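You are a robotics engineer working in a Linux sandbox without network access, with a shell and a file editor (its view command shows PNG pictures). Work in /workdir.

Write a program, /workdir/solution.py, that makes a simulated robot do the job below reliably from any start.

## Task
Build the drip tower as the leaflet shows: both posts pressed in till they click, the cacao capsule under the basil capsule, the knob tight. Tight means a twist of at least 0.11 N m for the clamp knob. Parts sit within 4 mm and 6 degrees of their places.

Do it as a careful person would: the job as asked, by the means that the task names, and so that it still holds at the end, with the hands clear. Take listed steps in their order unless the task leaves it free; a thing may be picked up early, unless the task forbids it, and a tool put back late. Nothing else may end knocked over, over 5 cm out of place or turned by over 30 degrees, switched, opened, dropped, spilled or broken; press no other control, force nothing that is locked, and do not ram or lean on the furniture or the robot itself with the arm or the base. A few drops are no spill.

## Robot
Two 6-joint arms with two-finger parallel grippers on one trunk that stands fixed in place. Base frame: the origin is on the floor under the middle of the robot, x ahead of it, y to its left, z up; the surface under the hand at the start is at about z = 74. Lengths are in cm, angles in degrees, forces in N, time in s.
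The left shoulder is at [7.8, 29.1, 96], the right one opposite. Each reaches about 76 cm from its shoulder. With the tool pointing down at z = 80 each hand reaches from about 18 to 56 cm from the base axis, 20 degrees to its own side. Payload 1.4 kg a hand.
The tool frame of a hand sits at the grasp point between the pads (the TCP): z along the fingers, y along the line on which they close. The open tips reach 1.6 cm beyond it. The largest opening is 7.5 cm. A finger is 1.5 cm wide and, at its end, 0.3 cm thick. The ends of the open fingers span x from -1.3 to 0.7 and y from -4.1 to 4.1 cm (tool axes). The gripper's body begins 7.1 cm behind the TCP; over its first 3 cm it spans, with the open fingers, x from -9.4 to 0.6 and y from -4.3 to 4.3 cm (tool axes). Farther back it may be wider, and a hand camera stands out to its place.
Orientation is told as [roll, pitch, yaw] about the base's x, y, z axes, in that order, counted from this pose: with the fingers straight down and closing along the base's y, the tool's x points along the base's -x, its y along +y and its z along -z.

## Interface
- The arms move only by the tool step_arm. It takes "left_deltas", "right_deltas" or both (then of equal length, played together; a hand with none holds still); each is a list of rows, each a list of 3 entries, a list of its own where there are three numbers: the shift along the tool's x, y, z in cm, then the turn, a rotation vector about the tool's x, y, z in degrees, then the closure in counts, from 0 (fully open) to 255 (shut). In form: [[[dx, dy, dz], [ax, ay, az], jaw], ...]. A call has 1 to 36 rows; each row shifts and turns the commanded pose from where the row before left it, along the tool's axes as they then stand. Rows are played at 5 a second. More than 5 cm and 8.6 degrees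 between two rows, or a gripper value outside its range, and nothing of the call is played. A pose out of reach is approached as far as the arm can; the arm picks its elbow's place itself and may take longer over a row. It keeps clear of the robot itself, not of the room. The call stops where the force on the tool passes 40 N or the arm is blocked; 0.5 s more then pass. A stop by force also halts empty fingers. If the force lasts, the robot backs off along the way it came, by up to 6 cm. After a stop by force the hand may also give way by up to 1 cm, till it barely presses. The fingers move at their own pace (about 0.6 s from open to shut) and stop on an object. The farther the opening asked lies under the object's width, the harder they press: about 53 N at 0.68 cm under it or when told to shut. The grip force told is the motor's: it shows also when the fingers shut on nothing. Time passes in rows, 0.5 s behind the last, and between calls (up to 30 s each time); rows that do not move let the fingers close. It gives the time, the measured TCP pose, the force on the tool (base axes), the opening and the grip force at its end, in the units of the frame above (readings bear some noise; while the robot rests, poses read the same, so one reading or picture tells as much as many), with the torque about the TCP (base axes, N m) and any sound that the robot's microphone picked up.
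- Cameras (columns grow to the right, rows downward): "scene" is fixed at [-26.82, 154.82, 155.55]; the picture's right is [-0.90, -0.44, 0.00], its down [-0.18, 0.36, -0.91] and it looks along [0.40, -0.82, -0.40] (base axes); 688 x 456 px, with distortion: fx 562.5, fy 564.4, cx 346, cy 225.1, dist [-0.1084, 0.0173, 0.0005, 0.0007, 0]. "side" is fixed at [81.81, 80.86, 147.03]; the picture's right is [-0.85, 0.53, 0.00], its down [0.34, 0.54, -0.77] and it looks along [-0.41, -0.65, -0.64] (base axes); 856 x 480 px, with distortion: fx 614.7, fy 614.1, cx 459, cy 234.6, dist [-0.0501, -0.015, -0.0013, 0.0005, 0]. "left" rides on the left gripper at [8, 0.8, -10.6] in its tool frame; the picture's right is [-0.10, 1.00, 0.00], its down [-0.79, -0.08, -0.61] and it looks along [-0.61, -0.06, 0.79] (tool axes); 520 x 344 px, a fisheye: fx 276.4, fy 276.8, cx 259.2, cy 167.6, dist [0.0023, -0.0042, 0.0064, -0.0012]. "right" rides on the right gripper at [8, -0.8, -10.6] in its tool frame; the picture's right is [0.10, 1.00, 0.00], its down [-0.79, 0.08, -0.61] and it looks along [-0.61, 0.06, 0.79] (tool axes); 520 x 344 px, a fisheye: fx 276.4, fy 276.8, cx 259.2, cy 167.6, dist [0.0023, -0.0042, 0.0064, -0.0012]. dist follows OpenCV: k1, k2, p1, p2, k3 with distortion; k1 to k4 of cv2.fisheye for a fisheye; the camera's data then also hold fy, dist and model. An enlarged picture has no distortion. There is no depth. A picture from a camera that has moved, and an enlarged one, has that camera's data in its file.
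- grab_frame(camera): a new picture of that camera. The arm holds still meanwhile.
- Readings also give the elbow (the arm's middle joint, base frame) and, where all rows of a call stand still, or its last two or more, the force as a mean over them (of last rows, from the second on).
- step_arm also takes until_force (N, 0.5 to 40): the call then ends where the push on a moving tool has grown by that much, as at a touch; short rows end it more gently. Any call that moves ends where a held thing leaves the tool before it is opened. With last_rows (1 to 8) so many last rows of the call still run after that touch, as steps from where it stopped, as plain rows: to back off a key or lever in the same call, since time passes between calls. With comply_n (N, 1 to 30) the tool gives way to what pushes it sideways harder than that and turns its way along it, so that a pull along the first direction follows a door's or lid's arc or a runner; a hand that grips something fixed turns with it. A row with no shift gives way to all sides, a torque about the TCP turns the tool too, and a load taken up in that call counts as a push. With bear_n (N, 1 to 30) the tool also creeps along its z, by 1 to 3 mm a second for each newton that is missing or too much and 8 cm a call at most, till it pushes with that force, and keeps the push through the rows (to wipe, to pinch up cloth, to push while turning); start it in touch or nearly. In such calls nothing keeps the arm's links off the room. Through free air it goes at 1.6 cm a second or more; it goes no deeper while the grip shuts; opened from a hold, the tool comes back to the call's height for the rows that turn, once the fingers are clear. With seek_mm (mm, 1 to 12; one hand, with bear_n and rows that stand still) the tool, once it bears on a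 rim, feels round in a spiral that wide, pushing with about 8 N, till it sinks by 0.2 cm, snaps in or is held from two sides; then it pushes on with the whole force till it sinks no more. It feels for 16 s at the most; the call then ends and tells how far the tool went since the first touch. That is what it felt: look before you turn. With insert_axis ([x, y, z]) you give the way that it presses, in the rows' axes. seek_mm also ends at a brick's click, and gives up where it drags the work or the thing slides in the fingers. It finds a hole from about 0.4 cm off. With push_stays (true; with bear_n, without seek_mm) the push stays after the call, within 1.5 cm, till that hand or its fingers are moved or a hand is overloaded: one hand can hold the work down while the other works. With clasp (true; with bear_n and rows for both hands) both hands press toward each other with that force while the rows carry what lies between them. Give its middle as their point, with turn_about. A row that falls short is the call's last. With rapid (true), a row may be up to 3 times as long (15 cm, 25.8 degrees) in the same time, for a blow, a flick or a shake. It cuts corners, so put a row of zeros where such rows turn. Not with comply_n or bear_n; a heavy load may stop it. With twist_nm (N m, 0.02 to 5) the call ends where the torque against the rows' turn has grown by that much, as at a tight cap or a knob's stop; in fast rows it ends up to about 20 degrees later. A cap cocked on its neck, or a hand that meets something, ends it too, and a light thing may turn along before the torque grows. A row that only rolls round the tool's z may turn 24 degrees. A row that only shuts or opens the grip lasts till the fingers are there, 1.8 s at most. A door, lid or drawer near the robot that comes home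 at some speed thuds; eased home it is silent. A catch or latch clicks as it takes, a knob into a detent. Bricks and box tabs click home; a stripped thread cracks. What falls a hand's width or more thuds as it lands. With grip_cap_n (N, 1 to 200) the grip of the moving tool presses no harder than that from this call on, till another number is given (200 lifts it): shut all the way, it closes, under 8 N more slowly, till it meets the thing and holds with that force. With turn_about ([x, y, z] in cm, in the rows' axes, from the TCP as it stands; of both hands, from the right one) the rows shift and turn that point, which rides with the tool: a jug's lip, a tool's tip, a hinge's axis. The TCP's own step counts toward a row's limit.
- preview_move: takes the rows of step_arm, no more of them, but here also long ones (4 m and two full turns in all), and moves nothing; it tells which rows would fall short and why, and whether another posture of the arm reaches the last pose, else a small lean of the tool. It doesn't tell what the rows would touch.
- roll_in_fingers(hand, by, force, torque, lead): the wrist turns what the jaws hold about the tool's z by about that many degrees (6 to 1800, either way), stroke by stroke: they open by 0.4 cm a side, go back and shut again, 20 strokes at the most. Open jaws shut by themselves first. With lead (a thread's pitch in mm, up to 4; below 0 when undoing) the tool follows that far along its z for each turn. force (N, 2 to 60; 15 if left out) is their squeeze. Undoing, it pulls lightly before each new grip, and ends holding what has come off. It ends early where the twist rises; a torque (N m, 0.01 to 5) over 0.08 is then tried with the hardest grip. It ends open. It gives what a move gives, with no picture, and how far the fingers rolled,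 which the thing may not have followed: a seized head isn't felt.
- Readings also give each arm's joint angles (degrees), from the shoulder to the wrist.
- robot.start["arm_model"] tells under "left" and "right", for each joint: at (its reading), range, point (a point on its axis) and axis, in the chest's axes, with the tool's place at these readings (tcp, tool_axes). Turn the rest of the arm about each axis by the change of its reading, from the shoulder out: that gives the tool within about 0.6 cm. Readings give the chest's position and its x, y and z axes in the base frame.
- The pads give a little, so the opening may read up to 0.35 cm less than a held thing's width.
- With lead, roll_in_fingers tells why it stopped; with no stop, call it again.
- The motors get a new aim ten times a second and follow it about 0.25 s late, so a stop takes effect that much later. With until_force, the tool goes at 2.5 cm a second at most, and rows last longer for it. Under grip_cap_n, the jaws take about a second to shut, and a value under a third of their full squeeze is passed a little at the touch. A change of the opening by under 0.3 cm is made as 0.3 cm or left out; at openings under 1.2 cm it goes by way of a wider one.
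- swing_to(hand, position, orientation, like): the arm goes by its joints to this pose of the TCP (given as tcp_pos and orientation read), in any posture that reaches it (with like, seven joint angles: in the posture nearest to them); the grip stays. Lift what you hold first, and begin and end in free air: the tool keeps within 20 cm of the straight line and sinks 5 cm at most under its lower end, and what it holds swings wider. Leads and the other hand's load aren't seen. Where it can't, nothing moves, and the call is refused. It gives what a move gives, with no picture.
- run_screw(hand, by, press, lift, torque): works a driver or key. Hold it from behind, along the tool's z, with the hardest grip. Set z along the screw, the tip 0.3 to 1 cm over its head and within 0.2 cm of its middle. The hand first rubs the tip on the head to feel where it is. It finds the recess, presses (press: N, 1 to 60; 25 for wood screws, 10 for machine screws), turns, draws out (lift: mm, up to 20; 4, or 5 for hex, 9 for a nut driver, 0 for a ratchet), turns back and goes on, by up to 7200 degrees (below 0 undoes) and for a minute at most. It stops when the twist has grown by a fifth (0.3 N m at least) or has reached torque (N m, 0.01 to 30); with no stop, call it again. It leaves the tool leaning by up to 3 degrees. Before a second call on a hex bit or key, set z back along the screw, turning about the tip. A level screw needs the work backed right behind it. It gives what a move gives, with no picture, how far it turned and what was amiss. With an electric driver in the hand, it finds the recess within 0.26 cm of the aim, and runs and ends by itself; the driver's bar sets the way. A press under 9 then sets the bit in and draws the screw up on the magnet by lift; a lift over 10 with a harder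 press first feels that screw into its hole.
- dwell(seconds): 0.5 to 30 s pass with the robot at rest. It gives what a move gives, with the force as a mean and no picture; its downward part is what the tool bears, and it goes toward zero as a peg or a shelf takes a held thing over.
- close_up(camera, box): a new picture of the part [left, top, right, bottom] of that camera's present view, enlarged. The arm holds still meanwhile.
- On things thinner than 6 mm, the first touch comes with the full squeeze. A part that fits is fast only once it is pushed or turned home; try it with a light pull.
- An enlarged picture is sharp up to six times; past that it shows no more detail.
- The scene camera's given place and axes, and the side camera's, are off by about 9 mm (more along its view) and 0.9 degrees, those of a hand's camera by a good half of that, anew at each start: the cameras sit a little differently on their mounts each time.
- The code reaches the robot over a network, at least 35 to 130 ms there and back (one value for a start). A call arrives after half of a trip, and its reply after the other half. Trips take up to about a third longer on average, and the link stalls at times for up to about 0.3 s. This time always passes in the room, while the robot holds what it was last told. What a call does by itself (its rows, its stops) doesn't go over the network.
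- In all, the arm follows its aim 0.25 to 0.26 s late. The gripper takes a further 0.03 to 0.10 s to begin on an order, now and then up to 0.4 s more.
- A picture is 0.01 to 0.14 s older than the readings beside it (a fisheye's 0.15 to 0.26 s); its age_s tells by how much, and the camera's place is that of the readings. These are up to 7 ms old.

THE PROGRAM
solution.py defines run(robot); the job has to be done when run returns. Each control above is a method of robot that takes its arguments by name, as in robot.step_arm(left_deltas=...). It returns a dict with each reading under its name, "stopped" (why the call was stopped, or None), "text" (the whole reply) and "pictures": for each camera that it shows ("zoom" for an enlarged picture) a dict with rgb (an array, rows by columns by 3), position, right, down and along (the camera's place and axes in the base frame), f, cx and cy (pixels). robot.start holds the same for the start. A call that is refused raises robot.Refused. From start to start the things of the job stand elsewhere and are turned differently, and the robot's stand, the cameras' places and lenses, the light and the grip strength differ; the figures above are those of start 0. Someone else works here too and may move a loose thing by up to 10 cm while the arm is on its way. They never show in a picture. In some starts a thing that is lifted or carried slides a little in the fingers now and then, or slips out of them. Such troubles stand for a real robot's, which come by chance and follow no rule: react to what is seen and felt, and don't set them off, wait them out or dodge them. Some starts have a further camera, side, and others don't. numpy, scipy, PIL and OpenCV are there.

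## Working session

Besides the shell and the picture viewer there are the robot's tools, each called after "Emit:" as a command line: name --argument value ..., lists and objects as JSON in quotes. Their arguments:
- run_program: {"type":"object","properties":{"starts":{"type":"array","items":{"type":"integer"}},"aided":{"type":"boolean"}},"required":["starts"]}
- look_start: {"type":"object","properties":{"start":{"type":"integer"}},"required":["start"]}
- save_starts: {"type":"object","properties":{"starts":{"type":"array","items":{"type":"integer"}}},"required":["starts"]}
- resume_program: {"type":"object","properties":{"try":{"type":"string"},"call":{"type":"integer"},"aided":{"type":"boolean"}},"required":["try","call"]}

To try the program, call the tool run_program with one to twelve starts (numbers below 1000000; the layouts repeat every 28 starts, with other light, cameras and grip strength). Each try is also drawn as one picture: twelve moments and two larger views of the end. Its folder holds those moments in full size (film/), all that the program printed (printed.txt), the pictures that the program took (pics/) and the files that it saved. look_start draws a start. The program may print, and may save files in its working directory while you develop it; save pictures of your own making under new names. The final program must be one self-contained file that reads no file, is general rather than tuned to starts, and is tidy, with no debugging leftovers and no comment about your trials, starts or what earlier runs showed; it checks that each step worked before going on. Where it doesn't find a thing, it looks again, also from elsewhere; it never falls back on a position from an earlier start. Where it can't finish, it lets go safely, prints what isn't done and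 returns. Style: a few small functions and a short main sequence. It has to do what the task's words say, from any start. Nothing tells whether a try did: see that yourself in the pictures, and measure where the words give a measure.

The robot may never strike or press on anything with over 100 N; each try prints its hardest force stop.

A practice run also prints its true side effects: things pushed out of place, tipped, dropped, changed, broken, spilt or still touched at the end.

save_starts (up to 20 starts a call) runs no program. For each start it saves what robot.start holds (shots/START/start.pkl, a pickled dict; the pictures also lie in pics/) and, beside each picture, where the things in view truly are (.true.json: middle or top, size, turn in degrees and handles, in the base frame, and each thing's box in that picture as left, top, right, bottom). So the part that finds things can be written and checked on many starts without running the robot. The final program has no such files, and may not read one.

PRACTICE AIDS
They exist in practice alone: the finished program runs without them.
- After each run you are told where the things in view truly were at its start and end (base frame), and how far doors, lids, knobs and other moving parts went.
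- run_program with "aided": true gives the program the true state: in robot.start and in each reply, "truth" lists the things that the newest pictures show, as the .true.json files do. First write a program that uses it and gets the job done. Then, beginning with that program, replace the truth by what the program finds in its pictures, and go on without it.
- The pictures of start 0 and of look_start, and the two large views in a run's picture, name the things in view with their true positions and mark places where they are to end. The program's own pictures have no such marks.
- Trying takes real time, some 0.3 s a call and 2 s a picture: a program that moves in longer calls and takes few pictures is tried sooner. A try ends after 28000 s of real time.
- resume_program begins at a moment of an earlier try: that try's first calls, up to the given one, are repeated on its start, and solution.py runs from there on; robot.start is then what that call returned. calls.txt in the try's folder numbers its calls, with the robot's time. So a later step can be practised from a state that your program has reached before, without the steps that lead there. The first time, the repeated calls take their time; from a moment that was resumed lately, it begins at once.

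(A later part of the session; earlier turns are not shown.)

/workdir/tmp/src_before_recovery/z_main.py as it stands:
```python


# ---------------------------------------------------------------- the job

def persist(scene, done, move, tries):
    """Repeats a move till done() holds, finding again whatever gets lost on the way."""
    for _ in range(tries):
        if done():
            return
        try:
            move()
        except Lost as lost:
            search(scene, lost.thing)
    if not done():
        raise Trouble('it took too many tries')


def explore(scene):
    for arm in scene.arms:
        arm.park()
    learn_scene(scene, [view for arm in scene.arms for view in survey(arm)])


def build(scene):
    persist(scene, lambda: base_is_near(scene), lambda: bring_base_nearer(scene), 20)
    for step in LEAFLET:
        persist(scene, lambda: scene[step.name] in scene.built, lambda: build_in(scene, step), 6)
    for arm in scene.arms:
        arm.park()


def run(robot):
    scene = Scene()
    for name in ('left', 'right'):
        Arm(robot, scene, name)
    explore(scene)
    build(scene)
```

Emit:
resume_program --try "023_start37" --call 803 --aided true

```text
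start 37: the program ran to its end; ended at 1638 s after 175 calls; force stops 0; side effects: none; picture: runs/024_start37/film.png
truly, at the start (base frame, cm): tower base middle [32.5, 14.3, 75.5], turned 179.0 degrees; small flask middle [25.7, 25.3, 77.2], turned -167.0 degrees; drip funnel middle [56.2, 30.6, 79.1], turned -107.0 degrees; small ring arm middle [34.0, -29.4, 74.8], turned -53.0 degrees; large ring arm middle [56.4, 7.9, 74.8], turned -4.0 degrees; infusion glass middle [42.7, 35.8, 77.4], turned 85.0 degrees; stem filter middle [57.2, 18.3, 77.6], turned -146.0 degrees; cacao capsule middle [40.1, -12.7, 75.1], turned 47.0 degrees; basil capsule middle [40.0, -4.2, 75.1], turned -21.0 degrees; drip spreader middle [33.0, 36.5, 74.8], turned -164.0 degrees; rum reservoir middle [35.8, 53.1, 77.7], turned 71.0 degrees; reservoir lid middle [45.9, 25.7, 74.8], turned 14.0 degrees; valve needle middle [52.6, -24.4, 78.5], turned -124.0 degrees; long post middle [59.9, -13.4, 84.0], turned -124.0 degrees; short post middle [56.3, -18.9, 83.0], turned -124.0 degrees; clamp knob middle [63.5, -35.6, 75.3], turned 149.0 degrees
truly, at the end (base frame, cm): tower base middle [37.8, -2.3, 75.5], turned 170.0 degrees; small flask middle [34.5, -1.7, 79.6], turned 168.0 degrees; drip funnel middle [34.5, -1.7, 83.5], turned -163.0 degrees; small ring arm middle [37.6, -2.3, 89.3], turned 170.0 degrees; large ring arm middle [37.5, -2.3, 99.3], turned 170.0 degrees; infusion glass middle [34.3, -1.8, 89.5], turned 13.0 degrees; stem filter middle [34.3, -1.8, 91.0], turned 172.0 degrees; cacao capsule middle [34.2, -1.8, 88.9], turned 66.0 degrees; basil capsule middle [34.3, -1.7, 91.0], turned -7.0 degrees; drip spreader middle [34.3, -1.8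, 93.1], turned 109.0 degrees; rum reservoir middle [35.8, 53.1, 77.7], turned 71.0 degrees; reservoir lid middle [45.9, 25.7, 74.8], turned 14.0 degrees; valve needle middle [52.6, -24.4, 78.5], turned -124.0 degrees; long post middle [42.7, -3.2, 82.5], turned 171.0 degrees; short post middle [42.7, -3.2, 94.7], turned -99.0 degrees; clamp knob middle [42.7, -3.2, 101.4], turned 124.0 degrees
finished
11 built; calls 175 wall 1058 cpu 3 MB 111
```

```bash
cd /workdir; echo '{"truth":1}' > dev/cfg.json; dev/lg 024_start37 885 | grep -v "push\|drop\|!!" | cut -c1-190
```

```text
 885 swing 60->-68 False [.09 .08 -.24 .12 .11 .36] [.05, -.09, .01] true [43.7, -1.5, 101.5] yaw72.0 tilt0 z[100.2, 102.8]
 890 swing 60->-68 False [-. .1 -.35 .19 .22 .52] [-.08, .03, .07] true [43.6, -1.5, 101.4] yaw-57.0 tilt0 z[100.1, 102.7]
 895 swing 60->-61 True [.29 .05 -.36 -.22 -.16 -.] [-.01, -.02, -.2] true [43.7, -1.5, 101.4] yaw-177.0 tilt0 z[100.1, 102.7]
 900 swing -4->-8 True [-.01 .06 -.11 -.15 .14 .] [.06, -.07, -.14] true [43.7, -1.5, 101.4] yaw-178.0 tilt0 z[100.1, 102.7]
 905 swing -4->-6 True [-.08 .02 -.2 -.19 .3 .] [-.04, -.04, -.19] true [43.7, -1.5, 101.4] yaw-178.0 tilt0 z[100.1, 102.7]
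 908 let_go right
 913 look right knob:.77/39 arm:.68/53
 913 seated clamp knob None [.01 .02 .04] lean .1 yaw -134.8 z 100.14 true [43.7, -1.5, 101.4] yaw-178.0 tilt0 z[100.1, 102.7]
 916 look right knob:.79/39 arm:.71/53
 919 look right knob:.84/34 arm:.83/49
 924 swing 16->9 True [.09 .01 -.01 -.57 -.29 -.] [.16, .0, -.13] true [43.6, -1.5, 101.4] yaw178.0 tilt0 z[100.1, 102.7]
 926 TEST 20 .15 hand 6 True knob -178.0 -> 178.0 [43.7, -1.5, 101.4] base 177.0 177.0 [.16, .0, -.13]
 930 swing 16->-2 True [.37 -.01 .13 -.78 -.14 -.] [.01, -.13, -.16] true [43.7, -1.5, 101.4] yaw169.0 tilt0 z[100.1, 102.7]
 932 TEST 25 .2 hand 18 True knob 178.0 -> 169.0 [43.7, -1.5, 101.4] base 177.0 177.0 [.01, -.13, -.16]
 936 swing 16->-6 True [.46 .04 .04 -.27 -.72 -.] [.04, -.07, -.17] true [43.7, -1.5, 101.4] yaw169.0 tilt0 z[100.1, 102.7]
 938 TEST 25 .2 hand 22 True knob 169.0 -> 169.0 [43.7, -1.5, 101.4] base 177.0 177.0 [.04, -.07, -.17]
 942 swing 16->-4 True [-.07 .03 -.2 -.53 .28 .] [.07, -.08, -.23] true [43.7, -1.5, 101.4] yaw169.0 tilt0 z[100.1, 102.7]
 944 TEST 30 .25 hand 19 True knob 169.0 -> 169.0 [43.7, -1.5, 101.4] base 177.0 177.0 [.07, -.08, -.23]
 948 swing 16->11 True [.06 -.02 .03 -.6 -.01 -.] [.05, -.13, -.18] true [43.7, -1.5, 101.4] yaw163.0 tilt0 z[100.1, 102.7]
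 950 TEST 40 .3 hand 5 True knob 169.0 -> 163.0 [43.7, -1.5, 101.4] base 177.0 177.0 [.05, -.13, -.18]
 954 swing 16->12 True [-.02 .01 .03 -.4 .2 .] [.04, .01, -.1] true [43.6, -1.5, 101.4] yaw160.0 tilt0 z[100.1, 102.7]
 956 TEST 60 .4 hand 4 True knob 163.0 -> 160.0 [43.7, -1.5, 101.4] base 177.0 177.0 [.04, .01, -.1]
 960 swing 16->-8 True [.04 .05 .03 -.2 -.06 -.] [-.03, -.13, -.34] true [43.7, -1.5, 101.4] yaw154.0 tilt0 z[100.1, 102.7]
 962 TEST 60 .5 hand 24 True knob 160.0 -> 154.0 [43.7, -1.5, 101.4] base 177.0 177.0 [-.03, -.13, -.34]
 966 swing 16->-3 True [-.15 .06 -.12 -.24 .43 .] [.14, -.1, -.27] true [43.6, -1.5, 101.4] yaw148.0 tilt0 z[100.1, 102.7]
 968 TEST 60 .7 hand 19 True knob 154.0 -> 148.0 [43.6, -1.5, 101.4] base 177.0 177.0 [.14, -.1, -.27]
 972 swing 16->-34 False [-1.14 -.71 -.07 -2.92 1.88 3.88] [.19, -.07, .74] true [42.9, -2.4, 101.5] yaw124.0 tilt2 z[100.2, 102.9]
 974 TEST 60 1.0 hand 50 False knob 148.0 -> 124.0 [42.7, -3.2, 101.4] base 177.0 170.0 [.19, -.07, .74]
 975 let_go right
```

```bash
cd /workdir; ls; wc -l src/*; cat src/m_build.py src/z_main.py
```

```text
dev
pics
runs
shots
solution.py
src
start0
tmp
   152 src/a_math.py
   169 src/b_shapes.py
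    76 src/c_parts.py
   163 src/d_world.py
   193 src/e_vision.py
   160 src/f_scene.py
   223 src/g_arm.py
   277 src/h_find.py
   107 src/i_look.py
   131 src/j_grasp.py
   133 src/k_handle.py
   118 src/l_base.py
    96 src/l_pull.py
   187 src/m_build.py
    90 src/z_main.py
  2275 total


# ---------------------------------------------------------------- building the tower

# x and z: the seat on the support; entry and release: how far over its seat the part begins to go in, and is let go
Step = namedtuple('Step', 'name support x z entry release')
LEAFLET = [
    Step(FLASK, BASE, RECESS_X, 2.4, .6, 0), Step(FUNNEL, FLASK, 0, 5.6, .9, 0),
    Step(LONG_POST, BASE, SOCKET_X, .94, 2.06, 0), Step(SMALL_ARM, LONG_POST, 0, 13.57, 1.62, 0),
    Step(SHORT_POST, LONG_POST, 0, 13.2, 2, 0), Step(GLASS, SMALL_ARM, ARM_REACH, -2.42, 2.5, 0),
    Step(FILTER, GLASS, 0, 1.3, 5.6, 0), Step(CACAO, FILTER, 0, .5, 6.75, 4.5), Step(BASIL, FILTER, 0, 2.67, 4.58, 2.3),
    Step(SPREADER, GLASS, 0, 6.3, 2.15, 0), Step(LARGE_ARM, SHORT_POST, 0, 10.35, 1.45, 0),
    Step(KNOB, SHORT_POST, 0, 11.94, 1.15, .7), Step(RESERVOIR, LARGE_ARM, ARM_REACH, -2.22, 2.3, 0),
    Step(LID, RESERVOIR, 0, 6.8, .6, 0), Step(NEEDLE, LID, 0, -4.8, 6.4, 0)]
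UNFASTENED = {LONG_POST: .9, SHORT_POST: .9, KNOB: .9}  # how high these may stand till they are pressed or screwed home
HOVER = .45


def seat(scene, step):
    """Where the part belongs: on its support, and turned as the base is."""
    support = scene[step.support]
    if support.shape.symmetry > 4:
        return support.pose @ turn(Z, heading(scene[BASE].pose) - heading(support.pose)) @ shift(step.x, 0, step.z)
    turns = support.pose @ alike(support.shape)
    return turns[np.abs(wrap(heading(turns) - heading(scene[BASE].pose))).argmin()] @ shift(step.x, 0, step.z)


def mouth(scene, step):
    return (seat(scene, step) @ shift(z=step.entry))[:3, 3]


def in_seat(scene, step, high=0):
    thing = scene[step.name]
    miss = inv(seat(scene, step)) @ thing.pose
    turned = thing.shape.symmetry < 24 and abs(wrap(heading(miss), 360 / thing.shape.symmetry)) > 6
    return norm(miss[:2, 3]) < .4 and abs(miss[Z, 3]) < .35 + high and lean(miss) < 6 and not turned


def look_from_both_sides(scene, step, point, tries=0):
    """Returns whether the part showed, and whether its support did or else the parts that hide the support."""
    part, support = scene[step.name], scene[step.support]
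    looks = [look(arm, point, 5, (support, part), tries) for arm in scene.arms]
    seen = {thing for fits in looks for thing in fits if is_seen(thing, fits[thing])}
    covered = all(fits[support].count < 25 for fits in looks) and not seen.isdisjoint(scene.built)
    return part in seen, support in seen or covered


def line_up(arm, step, spin):
    """Brings the held part right over its seat, by looking from both sides."""
    scene, thing, doubt = arm.scene, arm.held, SLIP
    for attempt in range(5):
        thing.shake(doubt)
        scene.belief.shake([scene[BASE], *scene.built], scene[BASE].pose, doubt * [.3, .3, 0, 0, 0, .15])
        seen = look_from_both_sides(scene, step, mouth(scene, step) + [0, 0, 1], 24 * (doubt[0] > SLIP[0]))
        if not all(seen) and doubt[0] > SLIP[0]:
            raise Lost(scene[step.support] if seen[0] else thing)
        doubt = SLIP / 6 if all(seen) else 4 * SLIP
        P = seat(scene, step) @ shift(z=step.entry + HOVER) @ spin
        miss = between(thing.pose, P)
        if all(seen) and attempt and norm(miss[:2]) < .08 and norm(miss[3:]) < 1.5 * DEG:
            return
        if all(seen):
            arm.drop_to(P @ inv(thing.T), thing.T[:3, 3])


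def insert(arm, step):
    """Sets the held part into its seat; where it catches on the rim, lifts it and lines it up anew."""
    scene, thing = arm.scene, arm.held
    rise = rise_from(scene, thing, seat(scene, step))
    spin = best_turn(arm, thing, seat(scene, step) @ shift(z=step.release), rise + .5 - step.release)
    arm.travel(seat(scene, step) @ shift(z=rise + .5) @ spin @ inv(thing.T))
    arm.aim(seat(scene, step) @ shift(z=step.entry + 1.2) @ spin @ inv(thing.T), .5)
    point = mouth(scene, step)
    arm.other.opening = FULL_OPENING
    arm.other.travel(viewpoint(arm.other, point, [thing, scene[step.support]], [point - arm.camera[:3, 3]]))
    is_post = thing.shape.symmetry == 4
    for _ in range(4):
        line_up(arm, step, spin)
        P = seat(scene, step) @ shift(z=step.release) @ spin
        if lower(arm, P, P[:3, Z], 12 if is_post else 6, 0 if step.name in CAPSULES else 3) < (1.1 if is_post else .4):
            return
        arm.slide(P @ shift(z=step.entry + 1.2 - step.release) @ inv(thing.T), .5)
    raise Trouble(f'the {thing.name} does not go in')


def shows_at_seat(scene, step, P):
    """Looks for the part at about P; if it does not show, also from other places."""
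    thing, sights = scene[step.name], []
    for attempt in range(3):
        thing.put(P, spread(.1, .2, 1.5, 1.5) * (1 + attempt), like=scene[step.support])
        if look_from_both_sides(scene, step, thing.middle)[0]:
            return True
        for arm in scene.arms if attempt < 2 else ():
            sights.append(thing.middle - arm.camera[:3, 3])
            with suppress(Trouble):
                arm.travel(viewpoint(arm, thing.middle, [thing], sights, tilt=15))
    scene.forget(thing)
    return False


def carry_to_seat(scene, step):
    """Sets the part into its seat, or first moves it to where it can be taken in the right way."""
    thing = scene[step.name]
    ways = ways_to_take(scene, thing, GRIPS[step.name][1], scene.furniture([thing]))
    P = seat(scene, step)
    grasp = plan_transfer(scene, thing, ways, P @ shift(z=step.release), rise_from(scene, thing, P) + 1 - step.release)
    if not grasp:
        return set_aside(scene, thing)
    take(thing, grasp)
    insert(grasp.arm, step)
    let_go(grasp.arm, grasp.width)
    if not shows_at_seat(scene, step, seat(scene, step) if step.name in CAPSULES else thing.pose):
        raise Lost(thing)


def press_home(scene, step):
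    """Takes the post that stands in its socket and presses it down, harder and harder, till it clicks."""
    post = scene[step.name]
    ways = ways_to_take(scene, post, GRIPS[step.name][1], scene.furniture([post]))
    if not ways:
        raise Trouble(f'the {post.name} cannot be reached')
    arm = ways[0].arm
    reach_for(post, ways[0])
    close_on(post, ways[0], 60)
    arm.relax()
    for force in range(9, 40, 3):
        if not scene.clicked:
            arm.push(arm.pose, arm.load(post.middle, -force * post.pose[:3, Z]), .5)
    let_go(arm, ways[0].width)
    sight(arm, post, spread(.1, .2, 1, 1))
    if not scene.clicked:
        raise Trouble(f'the {post.name} does not click')


KNOB_HOLD = shift(z=1.14) @ pinch(45)
KNOB_WIDTH, KNOB_PITCH, KNOB_TWIST = 3, .125, .15


def widest_swing(scene, knob):
    """The arm that can swing farthest round the knob, and the ends of that swing as turns of KNOB_HOLD."""
    angles, swings = np.arange(-150, 151, 2) - heading(knob.pose), []
    for arm in scene.arms:
        q = arm.joints_for(knob.pose @ turn(Z, angles) @ KNOB_HOLD)
        usable = joint_room(q) > 8
        usable[usable] = clearance(arm.balls(q[usable], opening_for(KNOB_WIDTH)), scene.furniture([knob])) > .3
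        swings.append((arm, angles[usable]))
    arm, angles = max(swings, key=lambda swing: len(swing[1]))
    if len(angles) < 15:
        raise Trouble('the knob cannot be reached')
    return arm, angles[0], angles[-1]


def swing(arm, knob, start, end, press=0, **options):
    """Swings the hand round the knob. Returns the turn at which it got to, and whether the twist stopped it."""
    q = arm.reach(knob.pose @ turn(Z, start + (end - start) * eased(abs(end - start) / 6)) @ KNOB_HOLD)
    try:
        arm.play(q + arm.load(knob.middle, (0, 0, -press), q=q), **options)
    except Stopped as stop:
        if 'torque' not in str(stop):
            raise
        return end + wrap(heading(inv(knob.pose) @ arm.pose @ inv(KNOB_HOLD)) - end), True
    return end, False


def screw_tight(scene, step):
    """Turns the knob down its stud, stroke by stroke, till it resists three strokes running."""
    knob, resisted = scene[KNOB], 0
    arm, low, high = widest_swing(scene, knob)
    angle = (low + high) / 2
    grasp = Grasp(0, arm, turn(Z, angle) @ KNOB_HOLD, KNOB_WIDTH)
    reach_for(knob, grasp)
    for _ in range(int(3600 / (high - low))):
        start, _ = swing(arm, knob, angle, (low + high) / 2 if resisted else high)
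        close_on(knob, grasp, 15)
        angle, stopped = swing(arm, knob, start, low, 3, twist_nm=KNOB_TWIST)
        arm.relax()
        arm.set_opening(opening_for(KNOB_WIDTH))
        gap = (inv(seat(scene, step)) @ knob.pose)[Z, 3]
        knob.T = knob.T @ shift(z=-np.clip(gap, 0, KNOB_PITCH * (start - angle) / 360))
        resisted = resisted + 1 if stopped else 0
        if resisted == 3:
            break
    swing(arm, knob, angle, (low + high) / 2)
    let_go(arm, KNOB_WIDTH)
    sight(arm, knob, spread(.05, .3, 1, 1))
    if resisted < 3:
        raise Trouble('the knob does not get tight')


# ---------------------------------------------------------------- the job

def explore(scene):
    """Surveys the table, and once more from other places while something is missing."""
    for stray in (0, 1, 1):
        if not scene[BASE].known:
            learn_scene(scene, survey_all(scene, stray))
        elif len(scene.known()) < len(SHAPES):
            search_views(scene, survey_all(scene, stray), WHOLE_TABLE)
    if not scene[BASE].known:
        raise Trouble('the base cannot be found')


def find_again(scene, step, thing):
    """A part that was lost over its seat may have fallen in."""
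    P = seat(scene, step) @ shift(z=step.release * (step.name == KNOB))
    if not (thing.name == step.name and norm((thing.pose - P)[:2, 3]) < 3 and shows_at_seat(scene, step, P)):
        scene.lost = None
        search(scene, thing)


def advance(scene, step):
    """Makes the next move toward having this step of the leaflet done."""
    thing = scene[step.name]
    if missing := [other for other in (scene[BASE], scene.lost, thing) if other and not other.known]:
        return find_again(scene, step, missing[0])
    if not scene.built and not base_is_near(scene):
        return bring_base_nearer(scene)
    if not in_seat(scene, step, UNFASTENED.get(step.name, 0)):
        return carry_to_seat(scene, step)
    if step.name == KNOB:
        screw_tight(scene, step)
    elif step.name in UNFASTENED and not scene.clicked:
        press_home(scene, step)
    if in_seat(scene, step):
        scene.built.append(thing)
        for part in scene.built[-2:]:
            part.shake(SLIP)


def persist(scene, step):
    """Goes on till the step is done, and gets the hands clear after each move that fails."""
    failures, failed = 0, False
    for _ in range(40):
        try:
            clear_hands(scene) if failed else advance(scene, step)
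            failed = False
        except Trouble as trouble:
            print(f'{step.name}: {trouble}')
            failures, failed = failures + 1, True
            if isinstance(trouble, Lost) and not trouble.thing.holder and trouble.thing not in scene.built:
                scene.forget(trouble.thing)
        if scene[step.name] in scene.built:
            return
        if failures > 8:
            break
    raise Trouble(f'the {step.name} could not be built in')


def build(scene):
    for step in LEAFLET[len(scene.built):]:
        persist(scene, step)


def withdraw(scene):
    """Leaves both hands empty and clear of the tower."""
    with suppress(Trouble):
        clear_hands(scene)
    for arm in scene.arms:
        with suppress(Trouble):
            if arm.held:
                lower(arm, shift(z=TABLE - apply(arm.held.pose, arm.held.shape.skin)[:, Z].min()) @ arm.held.pose, UP, 3)
        with suppress(Trouble):
            if not arm.opening:
                let_go(arm, arm.width)
            arm.park()


def run(robot):
    scene = Scene()
    for name in ('left', 'right'):
        Arm(robot, scene, name)
    try:
        explore(scene)
        build(scene)
    except Trouble as trouble:
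        print(f'Giving up, as {trouble}. Not done:', ', '.join(step.name for step in LEAFLET[len(scene.built):]))
    withdraw(scene)
```

```bash
cd /workdir; cat src/a_math.py src/b_shapes.py src/c_parts.py
```

```text
"""Builds the drip tower with both arms, guided by the two hand cameras.

One Kalman filter holds the pose of every part and the errors of both arms; it is fed by fitting the parts'
edges to pictures. Lengths are in cm, angles in degrees, forces in N. Poses are 4x4 matrices.
"""
import itertools
import re
from collections import namedtuple
from contextlib import contextmanager, suppress
from functools import cached_property, lru_cache

import cv2
import numpy as np
from scipy.sparse.csgraph import dijkstra
from scipy.spatial import ConvexHull
from scipy.spatial.transform import Rotation

inv, norm = np.linalg.inv, np.linalg.norm
X, Y, Z = range(3)
UP = np.array([0, 0, 1.0])
TABLE = 74.0
DEG = np.pi / 180


class Trouble(Exception):
    """A step did not work."""


# ---------------------------------------------------------------- poses

def shift(x=0.0, y=0.0, z=0.0):
    T = np.zeros(np.broadcast(x, y, z).shape + (4, 4)) + np.eye(4)
    T[..., X, 3], T[..., Y, 3], T[..., Z, 3] = x, y, z
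    return T


def turn(axis, degrees):
    a, i, j = np.radians(degrees), (axis + 1) % 3, (axis + 2) % 3
    T = np.zeros(np.shape(a) + (4, 4)) + np.eye(4)
    T[..., i, i] = T[..., j, j] = np.cos(a)
    T[..., j, i], T[..., i, j] = np.sin(a), -np.sin(a)
    return T


def pose(R, p):
    T = shift(*p)
    T[:3, :3] = R
    return T


def twist(d):
    """The pose made of the shift d[:3] and the rotation vector d[3:] (radians)."""
    return pose(Rotation.from_rotvec(d[3:]).as_matrix(), d[:3])


def between(A, B):
    """The twist that takes pose A to pose B, in A's axes."""
    D = inv(A) @ B
    return np.concatenate([D[..., :3, 3], Rotation.from_matrix(D[..., :3, :3]).as_rotvec()], -1)


def apply(T, points):
    return points @ np.swapaxes(T[..., :3, :3], -1, -2) + (T[:3, 3] if T.ndim == 2 else T[..., None, :3, 3])


def adjoint(T):
    """Maps a twist in T's axes to one in the base frame."""
    R = T[:3, :3]
    return np.block([[R, np.cross(T[:3, 3], R.T).T], [np.zeros((3, 3)), R]])


def heading(T):
    return np.degrees(np.arctan2(T[..., Y, X], T[..., X, X]))


def lean(T):
    return np.degrees(np.arccos(np.clip(T[..., Z, Z], -1, 1)))


def wrap(degrees, period=360):
    return (degrees + period / 2) % period - period / 2


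def spread(sideways, up, tilt, yaw):
    """Standard deviations of a pose, from cm and degrees."""
    return np.array([sideways, sideways, up, tilt * DEG, tilt * DEG, yaw * DEG])


def pointing(azimuth, tilt):
    """A tool that points down, leaning forward by tilt toward azimuth."""
    return turn(Z, azimuth) @ turn(Y, 180 - np.asarray(tilt, float))


# ---------------------------------------------------------------- kinematics of one arm (side: left 1, right -1)

LOWER = np.array([-148, -88, 18, -88, 2, -118.])
UPPER = np.array([173, 118, 175, 88, 178, 118.])
JOINT_AXES = (Z, Y, Y, Y, X, Z)
UPPER_ARM, FOREARM, WRIST_LINK, ELBOW_BEND = 26.4, 25.225, 7.4, 13.77
WRIST_TO_TOOL = shift(4.4, 0, 16.63)


def shoulder(side):
    return shift(6, 30 * side, 96)


def senses(side):
    return np.array([-side, 1, 1, 1, -side, -side])


def links(side, q):
    """The frames behind the six joints and the tool's frame, seen from the shoulder."""
    angles = (q - [0, 0, ELBOW_BEND, -ELBOW_BEND, 90, 0]) * senses(side)
    steps = shift(), shift(2), shift(z=UPPER_ARM), shift(z=FOREARM), shift(z=WRIST_LINK), shift()
    frames = [np.eye(4)]
    for j, (step, axis) in enumerate(zip(steps, JOINT_AXES)):
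        frames.append(frames[-1] @ step @ turn(axis, angles[..., j]))
    return np.stack(frames[1:] + [frames[-1] @ WRIST_TO_TOOL], -3)


def joint_lines(side, frames):
    """A point on each joint's axis, and the axis."""
    axes = np.stack([frames[..., j, :3, axis] for j, axis in enumerate(JOINT_AXES)], -2)
    return frames[..., :6, :3, 3], axes * senses(side)[:, None]


def solve_joints(side, T):
    """The joint angles for the tool pose T seen from the shoulder; nan where it is out of reach."""
    x, y, z = np.moveaxis((T @ inv(WRIST_TO_TOOL))[..., :3, 3], -1, 0)
    swing = np.arctan2(y, x)
    M = turn(Z, -np.degrees(swing)) @ T
    pitch = np.arctan2(M[..., X, Z], M[..., Z, Z]) % (2 * np.pi)
    r, z = np.hypot(x, y) - 2 - WRIST_LINK * np.sin(pitch), z - WRIST_LINK * np.cos(pitch)
    k = (r * r + z * z - UPPER_ARM ** 2 - FOREARM ** 2) / (2 * UPPER_ARM * FOREARM)
    elbow = np.arccos(np.where(np.abs(k) <= 1, k, np.nan))
    lift = np.arctan2(r, z) - np.arctan2(FOREARM * np.sin(elbow), UPPER_ARM + FOREARM * np.cos(elbow))
    angles = np.stack([swing, lift, elbow, pitch - lift - elbow, -np.arcsin(np.clip(M[..., Y, Z], -1, 1)),
                       np.arctan2(M[..., Y, X], M[..., Y, Y])], -1)
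    return np.degrees(angles) * senses(side) + [0, 0, ELBOW_BEND, -ELBOW_BEND, 90, 0]


def joint_room(q):
    """How far the joints are from their limits, negative where q can't be reached; 1 cm of reach counts as 8 degrees."""
    reserve = (UPPER_ARM + FOREARM) * (1 - np.cos((q[..., 2] - ELBOW_BEND) * DEG / 2))
    return np.nan_to_num(np.minimum(np.minimum(q - LOWER, UPPER - q).min(-1), 8 * reserve), nan=-99)


def gravity_levers(side, q):
    """The lever of the hand's weight about each joint, in units of 30 cm."""
    frames = links(side, q)
    points, axes = joint_lines(side, frames)
    return -np.cross(axes, (frames[..., 5, :, :] @ shift(z=7))[..., None, :3, 3] - points)[..., Z] / 30


# ---------------------------------------------------------------- shapes

def corners(width, depth, z, x=0.0):
    return np.array([[x + i * width / 2, j * depth / 2, z] for i, j in ((1, 1), (-1, 1), (-1, -1), (1, -1))])


def ring(radius, z, x=0.0, count=20):
    a = np.arange(count) * 2 * np.pi / count
    return np.c_[x + radius * np.cos(a), radius * np.sin(a), np.full(count, z)]


class Solid:
    """The convex hull of some cross-sections, perhaps with an upright bore at x."""

    def __init__(self, sections, bore=0.0, x=0.0):
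        self.sections, self.vertices, self.bore, self.x = np.array(sections), np.vstack(sections), bore, x
        planes = ConvexHull(self.vertices).equations
        self.planes = planes[np.unique(planes.round(3), axis=0, return_index=True)[1]]
        self.middle = (self.vertices.min(0) + self.vertices.max(0)) / 2
        self.radius = norm(self.vertices - self.middle, axis=1).max()

    def distance(self, points):
        outside = (points @ self.planes[:, :3].T + self.planes[:, 3]).max(1)
        return np.maximum(outside, self.bore - np.hypot(points[:, X] - self.x, points[:, Y])) if self.bore else outside

    def hides(self, points, eye, grow):
        """Which lines of sight from the points to the eye pass through the solid, grown by a margin."""
        rays, hidden = eye - points, np.zeros(len(points), bool)
        nearest = np.clip(((self.middle - points) * rays).sum(1) / (rays * rays).sum(1), 0, 1)
        close = norm(points + nearest[:, None] * rays - self.middle, axis=1) < self.radius + abs(grow)
        if close.any():
            points, rays = points[close], rays[close]
            slope = rays @ self.planes[:, :3].T + 1e-12
            t = (grow - self.planes[:, 3] - points @ self.planes[:, :3].T) / slope
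            ends = np.where(slope < 0, t, 0).max(1).clip(0), np.where(slope > 0, t, 1).min(1).clip(None, 1)
            off_axis = np.max([norm((points + t[:, None] * rays)[:, :2] - [self.x, 0], axis=1) for t in ends], 0)
            hidden[close] = (ends[0] < ends[1]) & (off_axis > (self.bore - grow if self.bore else -1))
        return hidden


class Shape:
    """A thing's sharp edges (points with directions), round walls and solids, in its own frame.

    symmetry tells in how many turns about its z it looks the same; 24 stands for a round thing.
    faint scales the contrast that is asked of its edges; they look sharp at up to detail pixels per cm.
    """

    def __init__(self, symmetry=24, faint=1.0, detail=55):
        self.points, self.directions, self.faces = np.zeros((0, 3)), np.zeros((0, 3)), np.zeros((0, 2, 3))
        self.walls, self.solids, self.symmetry, self.faint, self.detail = [], [], symmetry, faint, detail

    def edge(self, points, directions, faces=0):
        """An edge that is given the normals of its two faces shows only where it is part of the silhouette."""
        self.points = np.vstack([self.points, points])
        self.directions = np.vstack([self.directions, np.broadcast_to(directions, points.shape)])
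        self.faces = np.vstack([self.faces, np.broadcast_to(faces, (len(points), 2, 3))])
        return self

    def line(self, a, b, count=8):
        a, b = np.array(a, float), np.array(b, float)
        return self.edge(a + np.outer(np.linspace(.12, .88, count), b - a), (b - a) / norm(b - a))

    def circle(self, radius, z, x=0.0, slopes=()):
        count = 4 * int(3 + 2.3 * radius)
        faces = np.stack([ring(np.sin(a), -np.cos(a), 0, count) for a in slopes], 1) if len(slopes) else 0
        return self.edge(ring(radius, z, x, count), np.cross([0, 0, 1], ring(1, 0, 0, count)), faces)

    def rectangle(self, width, depth, z, x=0.0, count=8):
        c = corners(width, depth, z, x)
        for i in range(4):
            self.line(c[i], c[i - 1], count)
        return self

    def solid(self, *sections, **options):
        self.solids.append(Solid(sections, **options))
        return self

    def block(self, width, depth, low, high, x=0.0, count=8, ends=(1, 1), uprights=None, bore=0.0, at=0.0):
        foot, top = corners(width, depth, low, x), corners(width, depth, high, x)
        for a, b in zip(foot, top):
            self.line(a, b, uprights or max(3, count // 2))
        for z in np.compress(ends, (low, high)):
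            self.rectangle(width, depth, z, x, count)
        return self.solid(foot, top, bore=bore, x=at)

    def lathe(self, *profile, sharp=(), joined=(), x=0.0, bore=0.0, pitch=.4):
        """A round convex body; profile lists its rims (radius, z) upward. Sharp ones show as lines, joined ones never."""
        slopes = np.r_[0, np.arctan2(*np.diff(profile, axis=0).T[::-1]), np.pi]
        for i, (radius, z) in enumerate(profile):
            if i not in joined:
                self.circle(radius, z, x, () if i in sharp else slopes[i:i + 2])
        self.walls += [(x, a, b, round((b[1] - a[1]) / pitch)) for a, b in zip(profile, profile[1:]) if b[1] - a[1] > pitch]
        return self.solid(*[ring(radius, z, x) for radius, z in profile], x=x, bore=bore)

    def outline(self, eye):
        """The edges and the walls' silhouettes as seen from the eye."""
        shows = np.einsum('nij,nj->ni', self.faces, eye - self.points).prod(1) <= 0
        view = Shape().edge(self.points[shows], self.directions[shows])
        for x, (r0, z0), (r1, z1), count in self.walls:
            k = (r0 + (r1 - r0) * (eye[Z] - z0) / (z1 - z0)) / np.hypot(eye[X] - x, eye[Y])
            for side in (1, -1) if abs(k) < 1 else ():
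                a = np.arctan2(eye[Y], eye[X] - x) + side * np.arccos(k)
                view.line(*[(x + r * np.cos(a), r * np.sin(a), z) for r, z in ((r0, z0), (r1, z1))], count)
        return view.points, view.directions

    @cached_property
    def skin(self):
        """Points spread over the solids, for clearance checks."""
        layers = []
        for solid in self.solids:
            sections = solid.sections[:, ::1 + solid.sections.shape[1] // 20]
            for foot, top in zip(sections, sections[1:]):
                layers += list(np.linspace(foot, top, 2 + int(norm(top[0] - foot[0]) / 2)))
        return np.unique(np.vstack(layers), axis=0)

    @cached_property
    def bounds(self):
        """The middle of a ball that holds the shape, and its radius."""
        middle = (self.skin.min(0) + self.skin.max(0)) / 2
        return middle, norm(self.skin - middle, axis=1).max()


# ---------------------------------------------------------------- the gripper, in the tool's frame

FINGER_OUTLINE = np.array([[-5, .21, -3.67], [-.73, -.01, 1.29], [.67, -.01, 1.47], [.72, .27, 1.46],
                           [.66, .78, -1.17], [.66, 2.38, -4.97]])
FINGER_SECTIONS = (1.5, -.65, .28), (-1.2, -2.9, .8), (-3.7, -5.4, 1.9), (-5, -9.4, 2.4), (-6.4, -9.4, 2.1)
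PAD = shift(.05, 0, 1.1)


def camera_mount(side):
    """The hand camera's pose in the tool's frame, as drawn."""
    axes = [[-.0975 * side, -.787, -.6093], [.9952, -.077 * side, -.06 * side], [0, -.6122, .7907]]
    return pose(Rotation.from_matrix(axes).as_matrix(), (7.95, .775 * side, -10.585))


def finger_sections(width, side):
    """Cross-sections of one finger from tip to root (height, back edge and thickness in FINGER_SECTIONS)."""
    return np.array([[[x, side * (width / 2 + y), z] for x in (.7, back) for y in (0, thick)]
                     for z, back, thick in FINGER_SECTIONS])


@lru_cache(256)
def gripper_shape(width):
    shape = Shape()
    for side in (1, -1):
        outline = (FINGER_OUTLINE + [0, width / 2, 0]) * [1, side, 1]
        for a, b, count in zip(outline, outline[1:], (12, 4, 2, 7, 10)):
            shape.line(a, b, count)
        sections = finger_sections(width, side)
        shape.solid(*sections[:2]).solid(*sections[1::2]).solid(*sections[3:])
    shape.solid(corners(10.2, 9.4, -5.9, -4.4), corners(10.2, 9.4, -9, -4.4))
    return shape.solid(ring(3.2, -9, -4.4), ring(4.5, -26, -4.4))


def gripper_balls(width):
    """Balls (middle and radius) that stand for the hand in clearance checks."""
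    points = []
    for side in (1, -1):
        sections = finger_sections(width, side)
        points += [np.linspace(a, b, n, endpoint=False) for a, b, n in zip(sections, sections[1:], (4, 2, 1, 1))]
        points += [(sections[1:, :2] + sections[1:, 2:]) / 2]
    points = np.vstack([p.reshape(-1, 3) for p in points])
    body = [(x, y, -7.6, 2.1) for x in (-.9, -4.4, -7.9) for y in (-3, 0, 3)]
    wrist = [(-4.4, 0, -11.5, 3.6), (-4.4, 0, -16.6, 4.4)]
    camera = [(.5, 0, -12.3, 1.4), (3, 0, -12.3, 1.4), (5.5, 0, -12.3, 1.6), (8.3, 0, -11.8, 2.5)]
    return np.vstack([np.c_[points, np.zeros(len(points))], body, wrist, camera])


# ---------------------------------------------------------------- the parts; z counts from a part's foot

BASE, FLASK, FUNNEL, GLASS, FILTER = 'tower base', 'small flask', 'drip funnel', 'infusion glass', 'stem filter'
CACAO, BASIL, SPREADER, KNOB = 'cacao capsule', 'basil capsule', 'drip spreader', 'clamp knob'
LONG_POST, SHORT_POST, SMALL_ARM, LARGE_ARM = 'long post', 'short post', 'small ring arm', 'large ring arm'
RESERVOIR, LID, NEEDLE = 'rum reservoir', 'reservoir lid', 'valve needle'
FUNNEL_RACK, POST_RACK = 'funnel rack', 'post rack'
CAPSULES = CACAO, BASIL

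RECESS_X, SOCKET_X, ARM_REACH = 3.5, -5, 8.5


def ring_arm(outer, inner):
    """The origin lies under the middle of the collar, and x points to the ring."""
    shape = Shape(1, detail=33).block(3.2, 3.2, 0, 1.59, count=5, bore=1.1).rectangle(1.96, 1.96, 1.55, count=4)
    shape.lathe((outer, 0), (outer, .98), sharp=(0, 1), x=ARM_REACH, bore=inner)
    shape.circle(inner, 0, ARM_REACH).circle(inner + .03, .93, ARM_REACH)
    for y, z in itertools.product((-.9, .9), (0, .98)):
        shape.line((1.6, y, z), (ARM_REACH - outer, y, z))
    return shape.solid(corners(3.6, 1.8, 0, 3.3), corners(3.6, 1.8, .98, 3.3))


def beaker(radius, height, level):
    """A glass with a nozzle underneath, and a flange from that level up."""
    shape = Shape(faint=.5).lathe((.2, 0), (.5, .65), (.5, .9), joined=[2])
    shape.lathe((radius - .28, .9), (radius, 1.18), (radius, height), sharp=[2], bore=radius - .3)
    shape.lathe((radius + .39, level), (radius + .39, level + .48), bore=radius)
    return shape.circle(radius + .02, level).circle(radius + .02, level + .48)


def cover(radius, plug, hole):
    shape = Shape(faint=.7, detail=33).lathe((plug - .17, 0), (plug, .25), (plug, .6), joined=[2])
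    return shape.lathe((radius, .6), (radius, 1.5), (radius - .1, 1.6), sharp=[1]).circle(hole, 1.6)


def post(peg, foot, shoulder_at, top):
    shape = Shape(4).block(2.8, 2.8, foot, shoulder_at, count=5, uprights=12)
    return shape.block(1.9, 1.9, shoulder_at, top, count=4).block(peg, peg, 0, foot, count=3, ends=(1, 0))


def capsule():
    return Shape(faint=.7).lathe((2.04, 0), (2.18, .14), (2.18, 2.17), sharp=[2]).circle(.39, 2.17)


SHAPES = {
    BASE: Shape(1).block(20, 11.6, 0, 3, count=20, uprights=4, ends=(0, 1), bore=3.1, at=RECESS_X)
                  .rectangle(20, 11.6, 2.4, count=20).circle(3, 2.87, RECESS_X).circle(3.13, 3, RECESS_X)
                  .rectangle(1.44, 1.44, 2.98, SOCKET_X, 4),
    FLASK: Shape(faint=.4).lathe((2.72, 0), (2.89, .19), (2.89, 3.62), (1.6, 5.4), joined=[3])
                          .lathe((1.6, 5.4), (1.6, 6.5), sharp=[1], joined=[0]).circle(1.33, 6.5),
    FUNNEL: Shape(faint=.7).lathe((1.05, 0), (1.2, .28), (1.2, .9), joined=[2]).lathe((1.79, .9), (1.79, 1.2), joined=[1])
                           .lathe((1.79, 1.2), (2.5, 2.1), (2.5, 3.1), sharp=[2], joined=[0]),
    GLASS: beaker(2.6, 6.9, 3.4),
    RESERVOIR: beaker(2.9, 7.4, 3.2),
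    FILTER: Shape().lathe((2.04, 0), (2.2, .16), (2.2, .36), (2.06, .5))
                   .lathe((.295, .5), (.295, 6.95), (.13, 7.25), joined=(0, 1)),
    CACAO: capsule(),
    BASIL: capsule(),
    SPREADER: cover(2.64, 2.25, .55),
    LID: cover(2.9, 2.55, .35),
    KNOB: Shape(detail=33).lathe((1.39, 0), (1.39, 1.3), joined=[1])
                          .lathe((1.45, 1.3), (1.56, 1.4), (1.56, 2.45), (1.43, 2.59), sharp=[3], joined=(0, 1)),
    NEEDLE: Shape().lathe((.06, 0), (.24, .6), (.24, 6.4), joined=(1, 2))
                   .lathe((.78, 6.4), (.875, 6.5), (.875, 7.9), (.78, 8)),
    LONG_POST: post(1.39, 2.06, 13.57, 15.19).rectangle(1.22, 1.22, 15.17, count=4),
    SHORT_POST: post(1.11, 1.99, 10.35, 11.77).lathe((.35, 11.77), (.35, 13.07), joined=[0]),
    SMALL_ARM: ring_arm(3.48, 2.73),
    LARGE_ARM: ring_arm(3.79, 3.03),
    FUNNEL_RACK: Shape(1).block(26.04, 8.4, 0, 4.45, -10.02, 16, ends=(0, 1), uprights=5)
                        .circle(2.73, 4.45, -9.02).circle(3.02, 4.45, -18.81),
    POST_RACK: Shape(1).block(19, 5.58, 0, 4.47, count=16, ends=(0, 1), uprights=5),
}
RACKED = {FUNNEL_RACK: {FUNNEL: shift(z=3.6)},
          POST_RACK: {LONG_POST: shift(-6.5, 0, 2.45), SHORT_POST: shift(z=2.45), NEEDLE: shift(6.55, 0, .5)}}
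```

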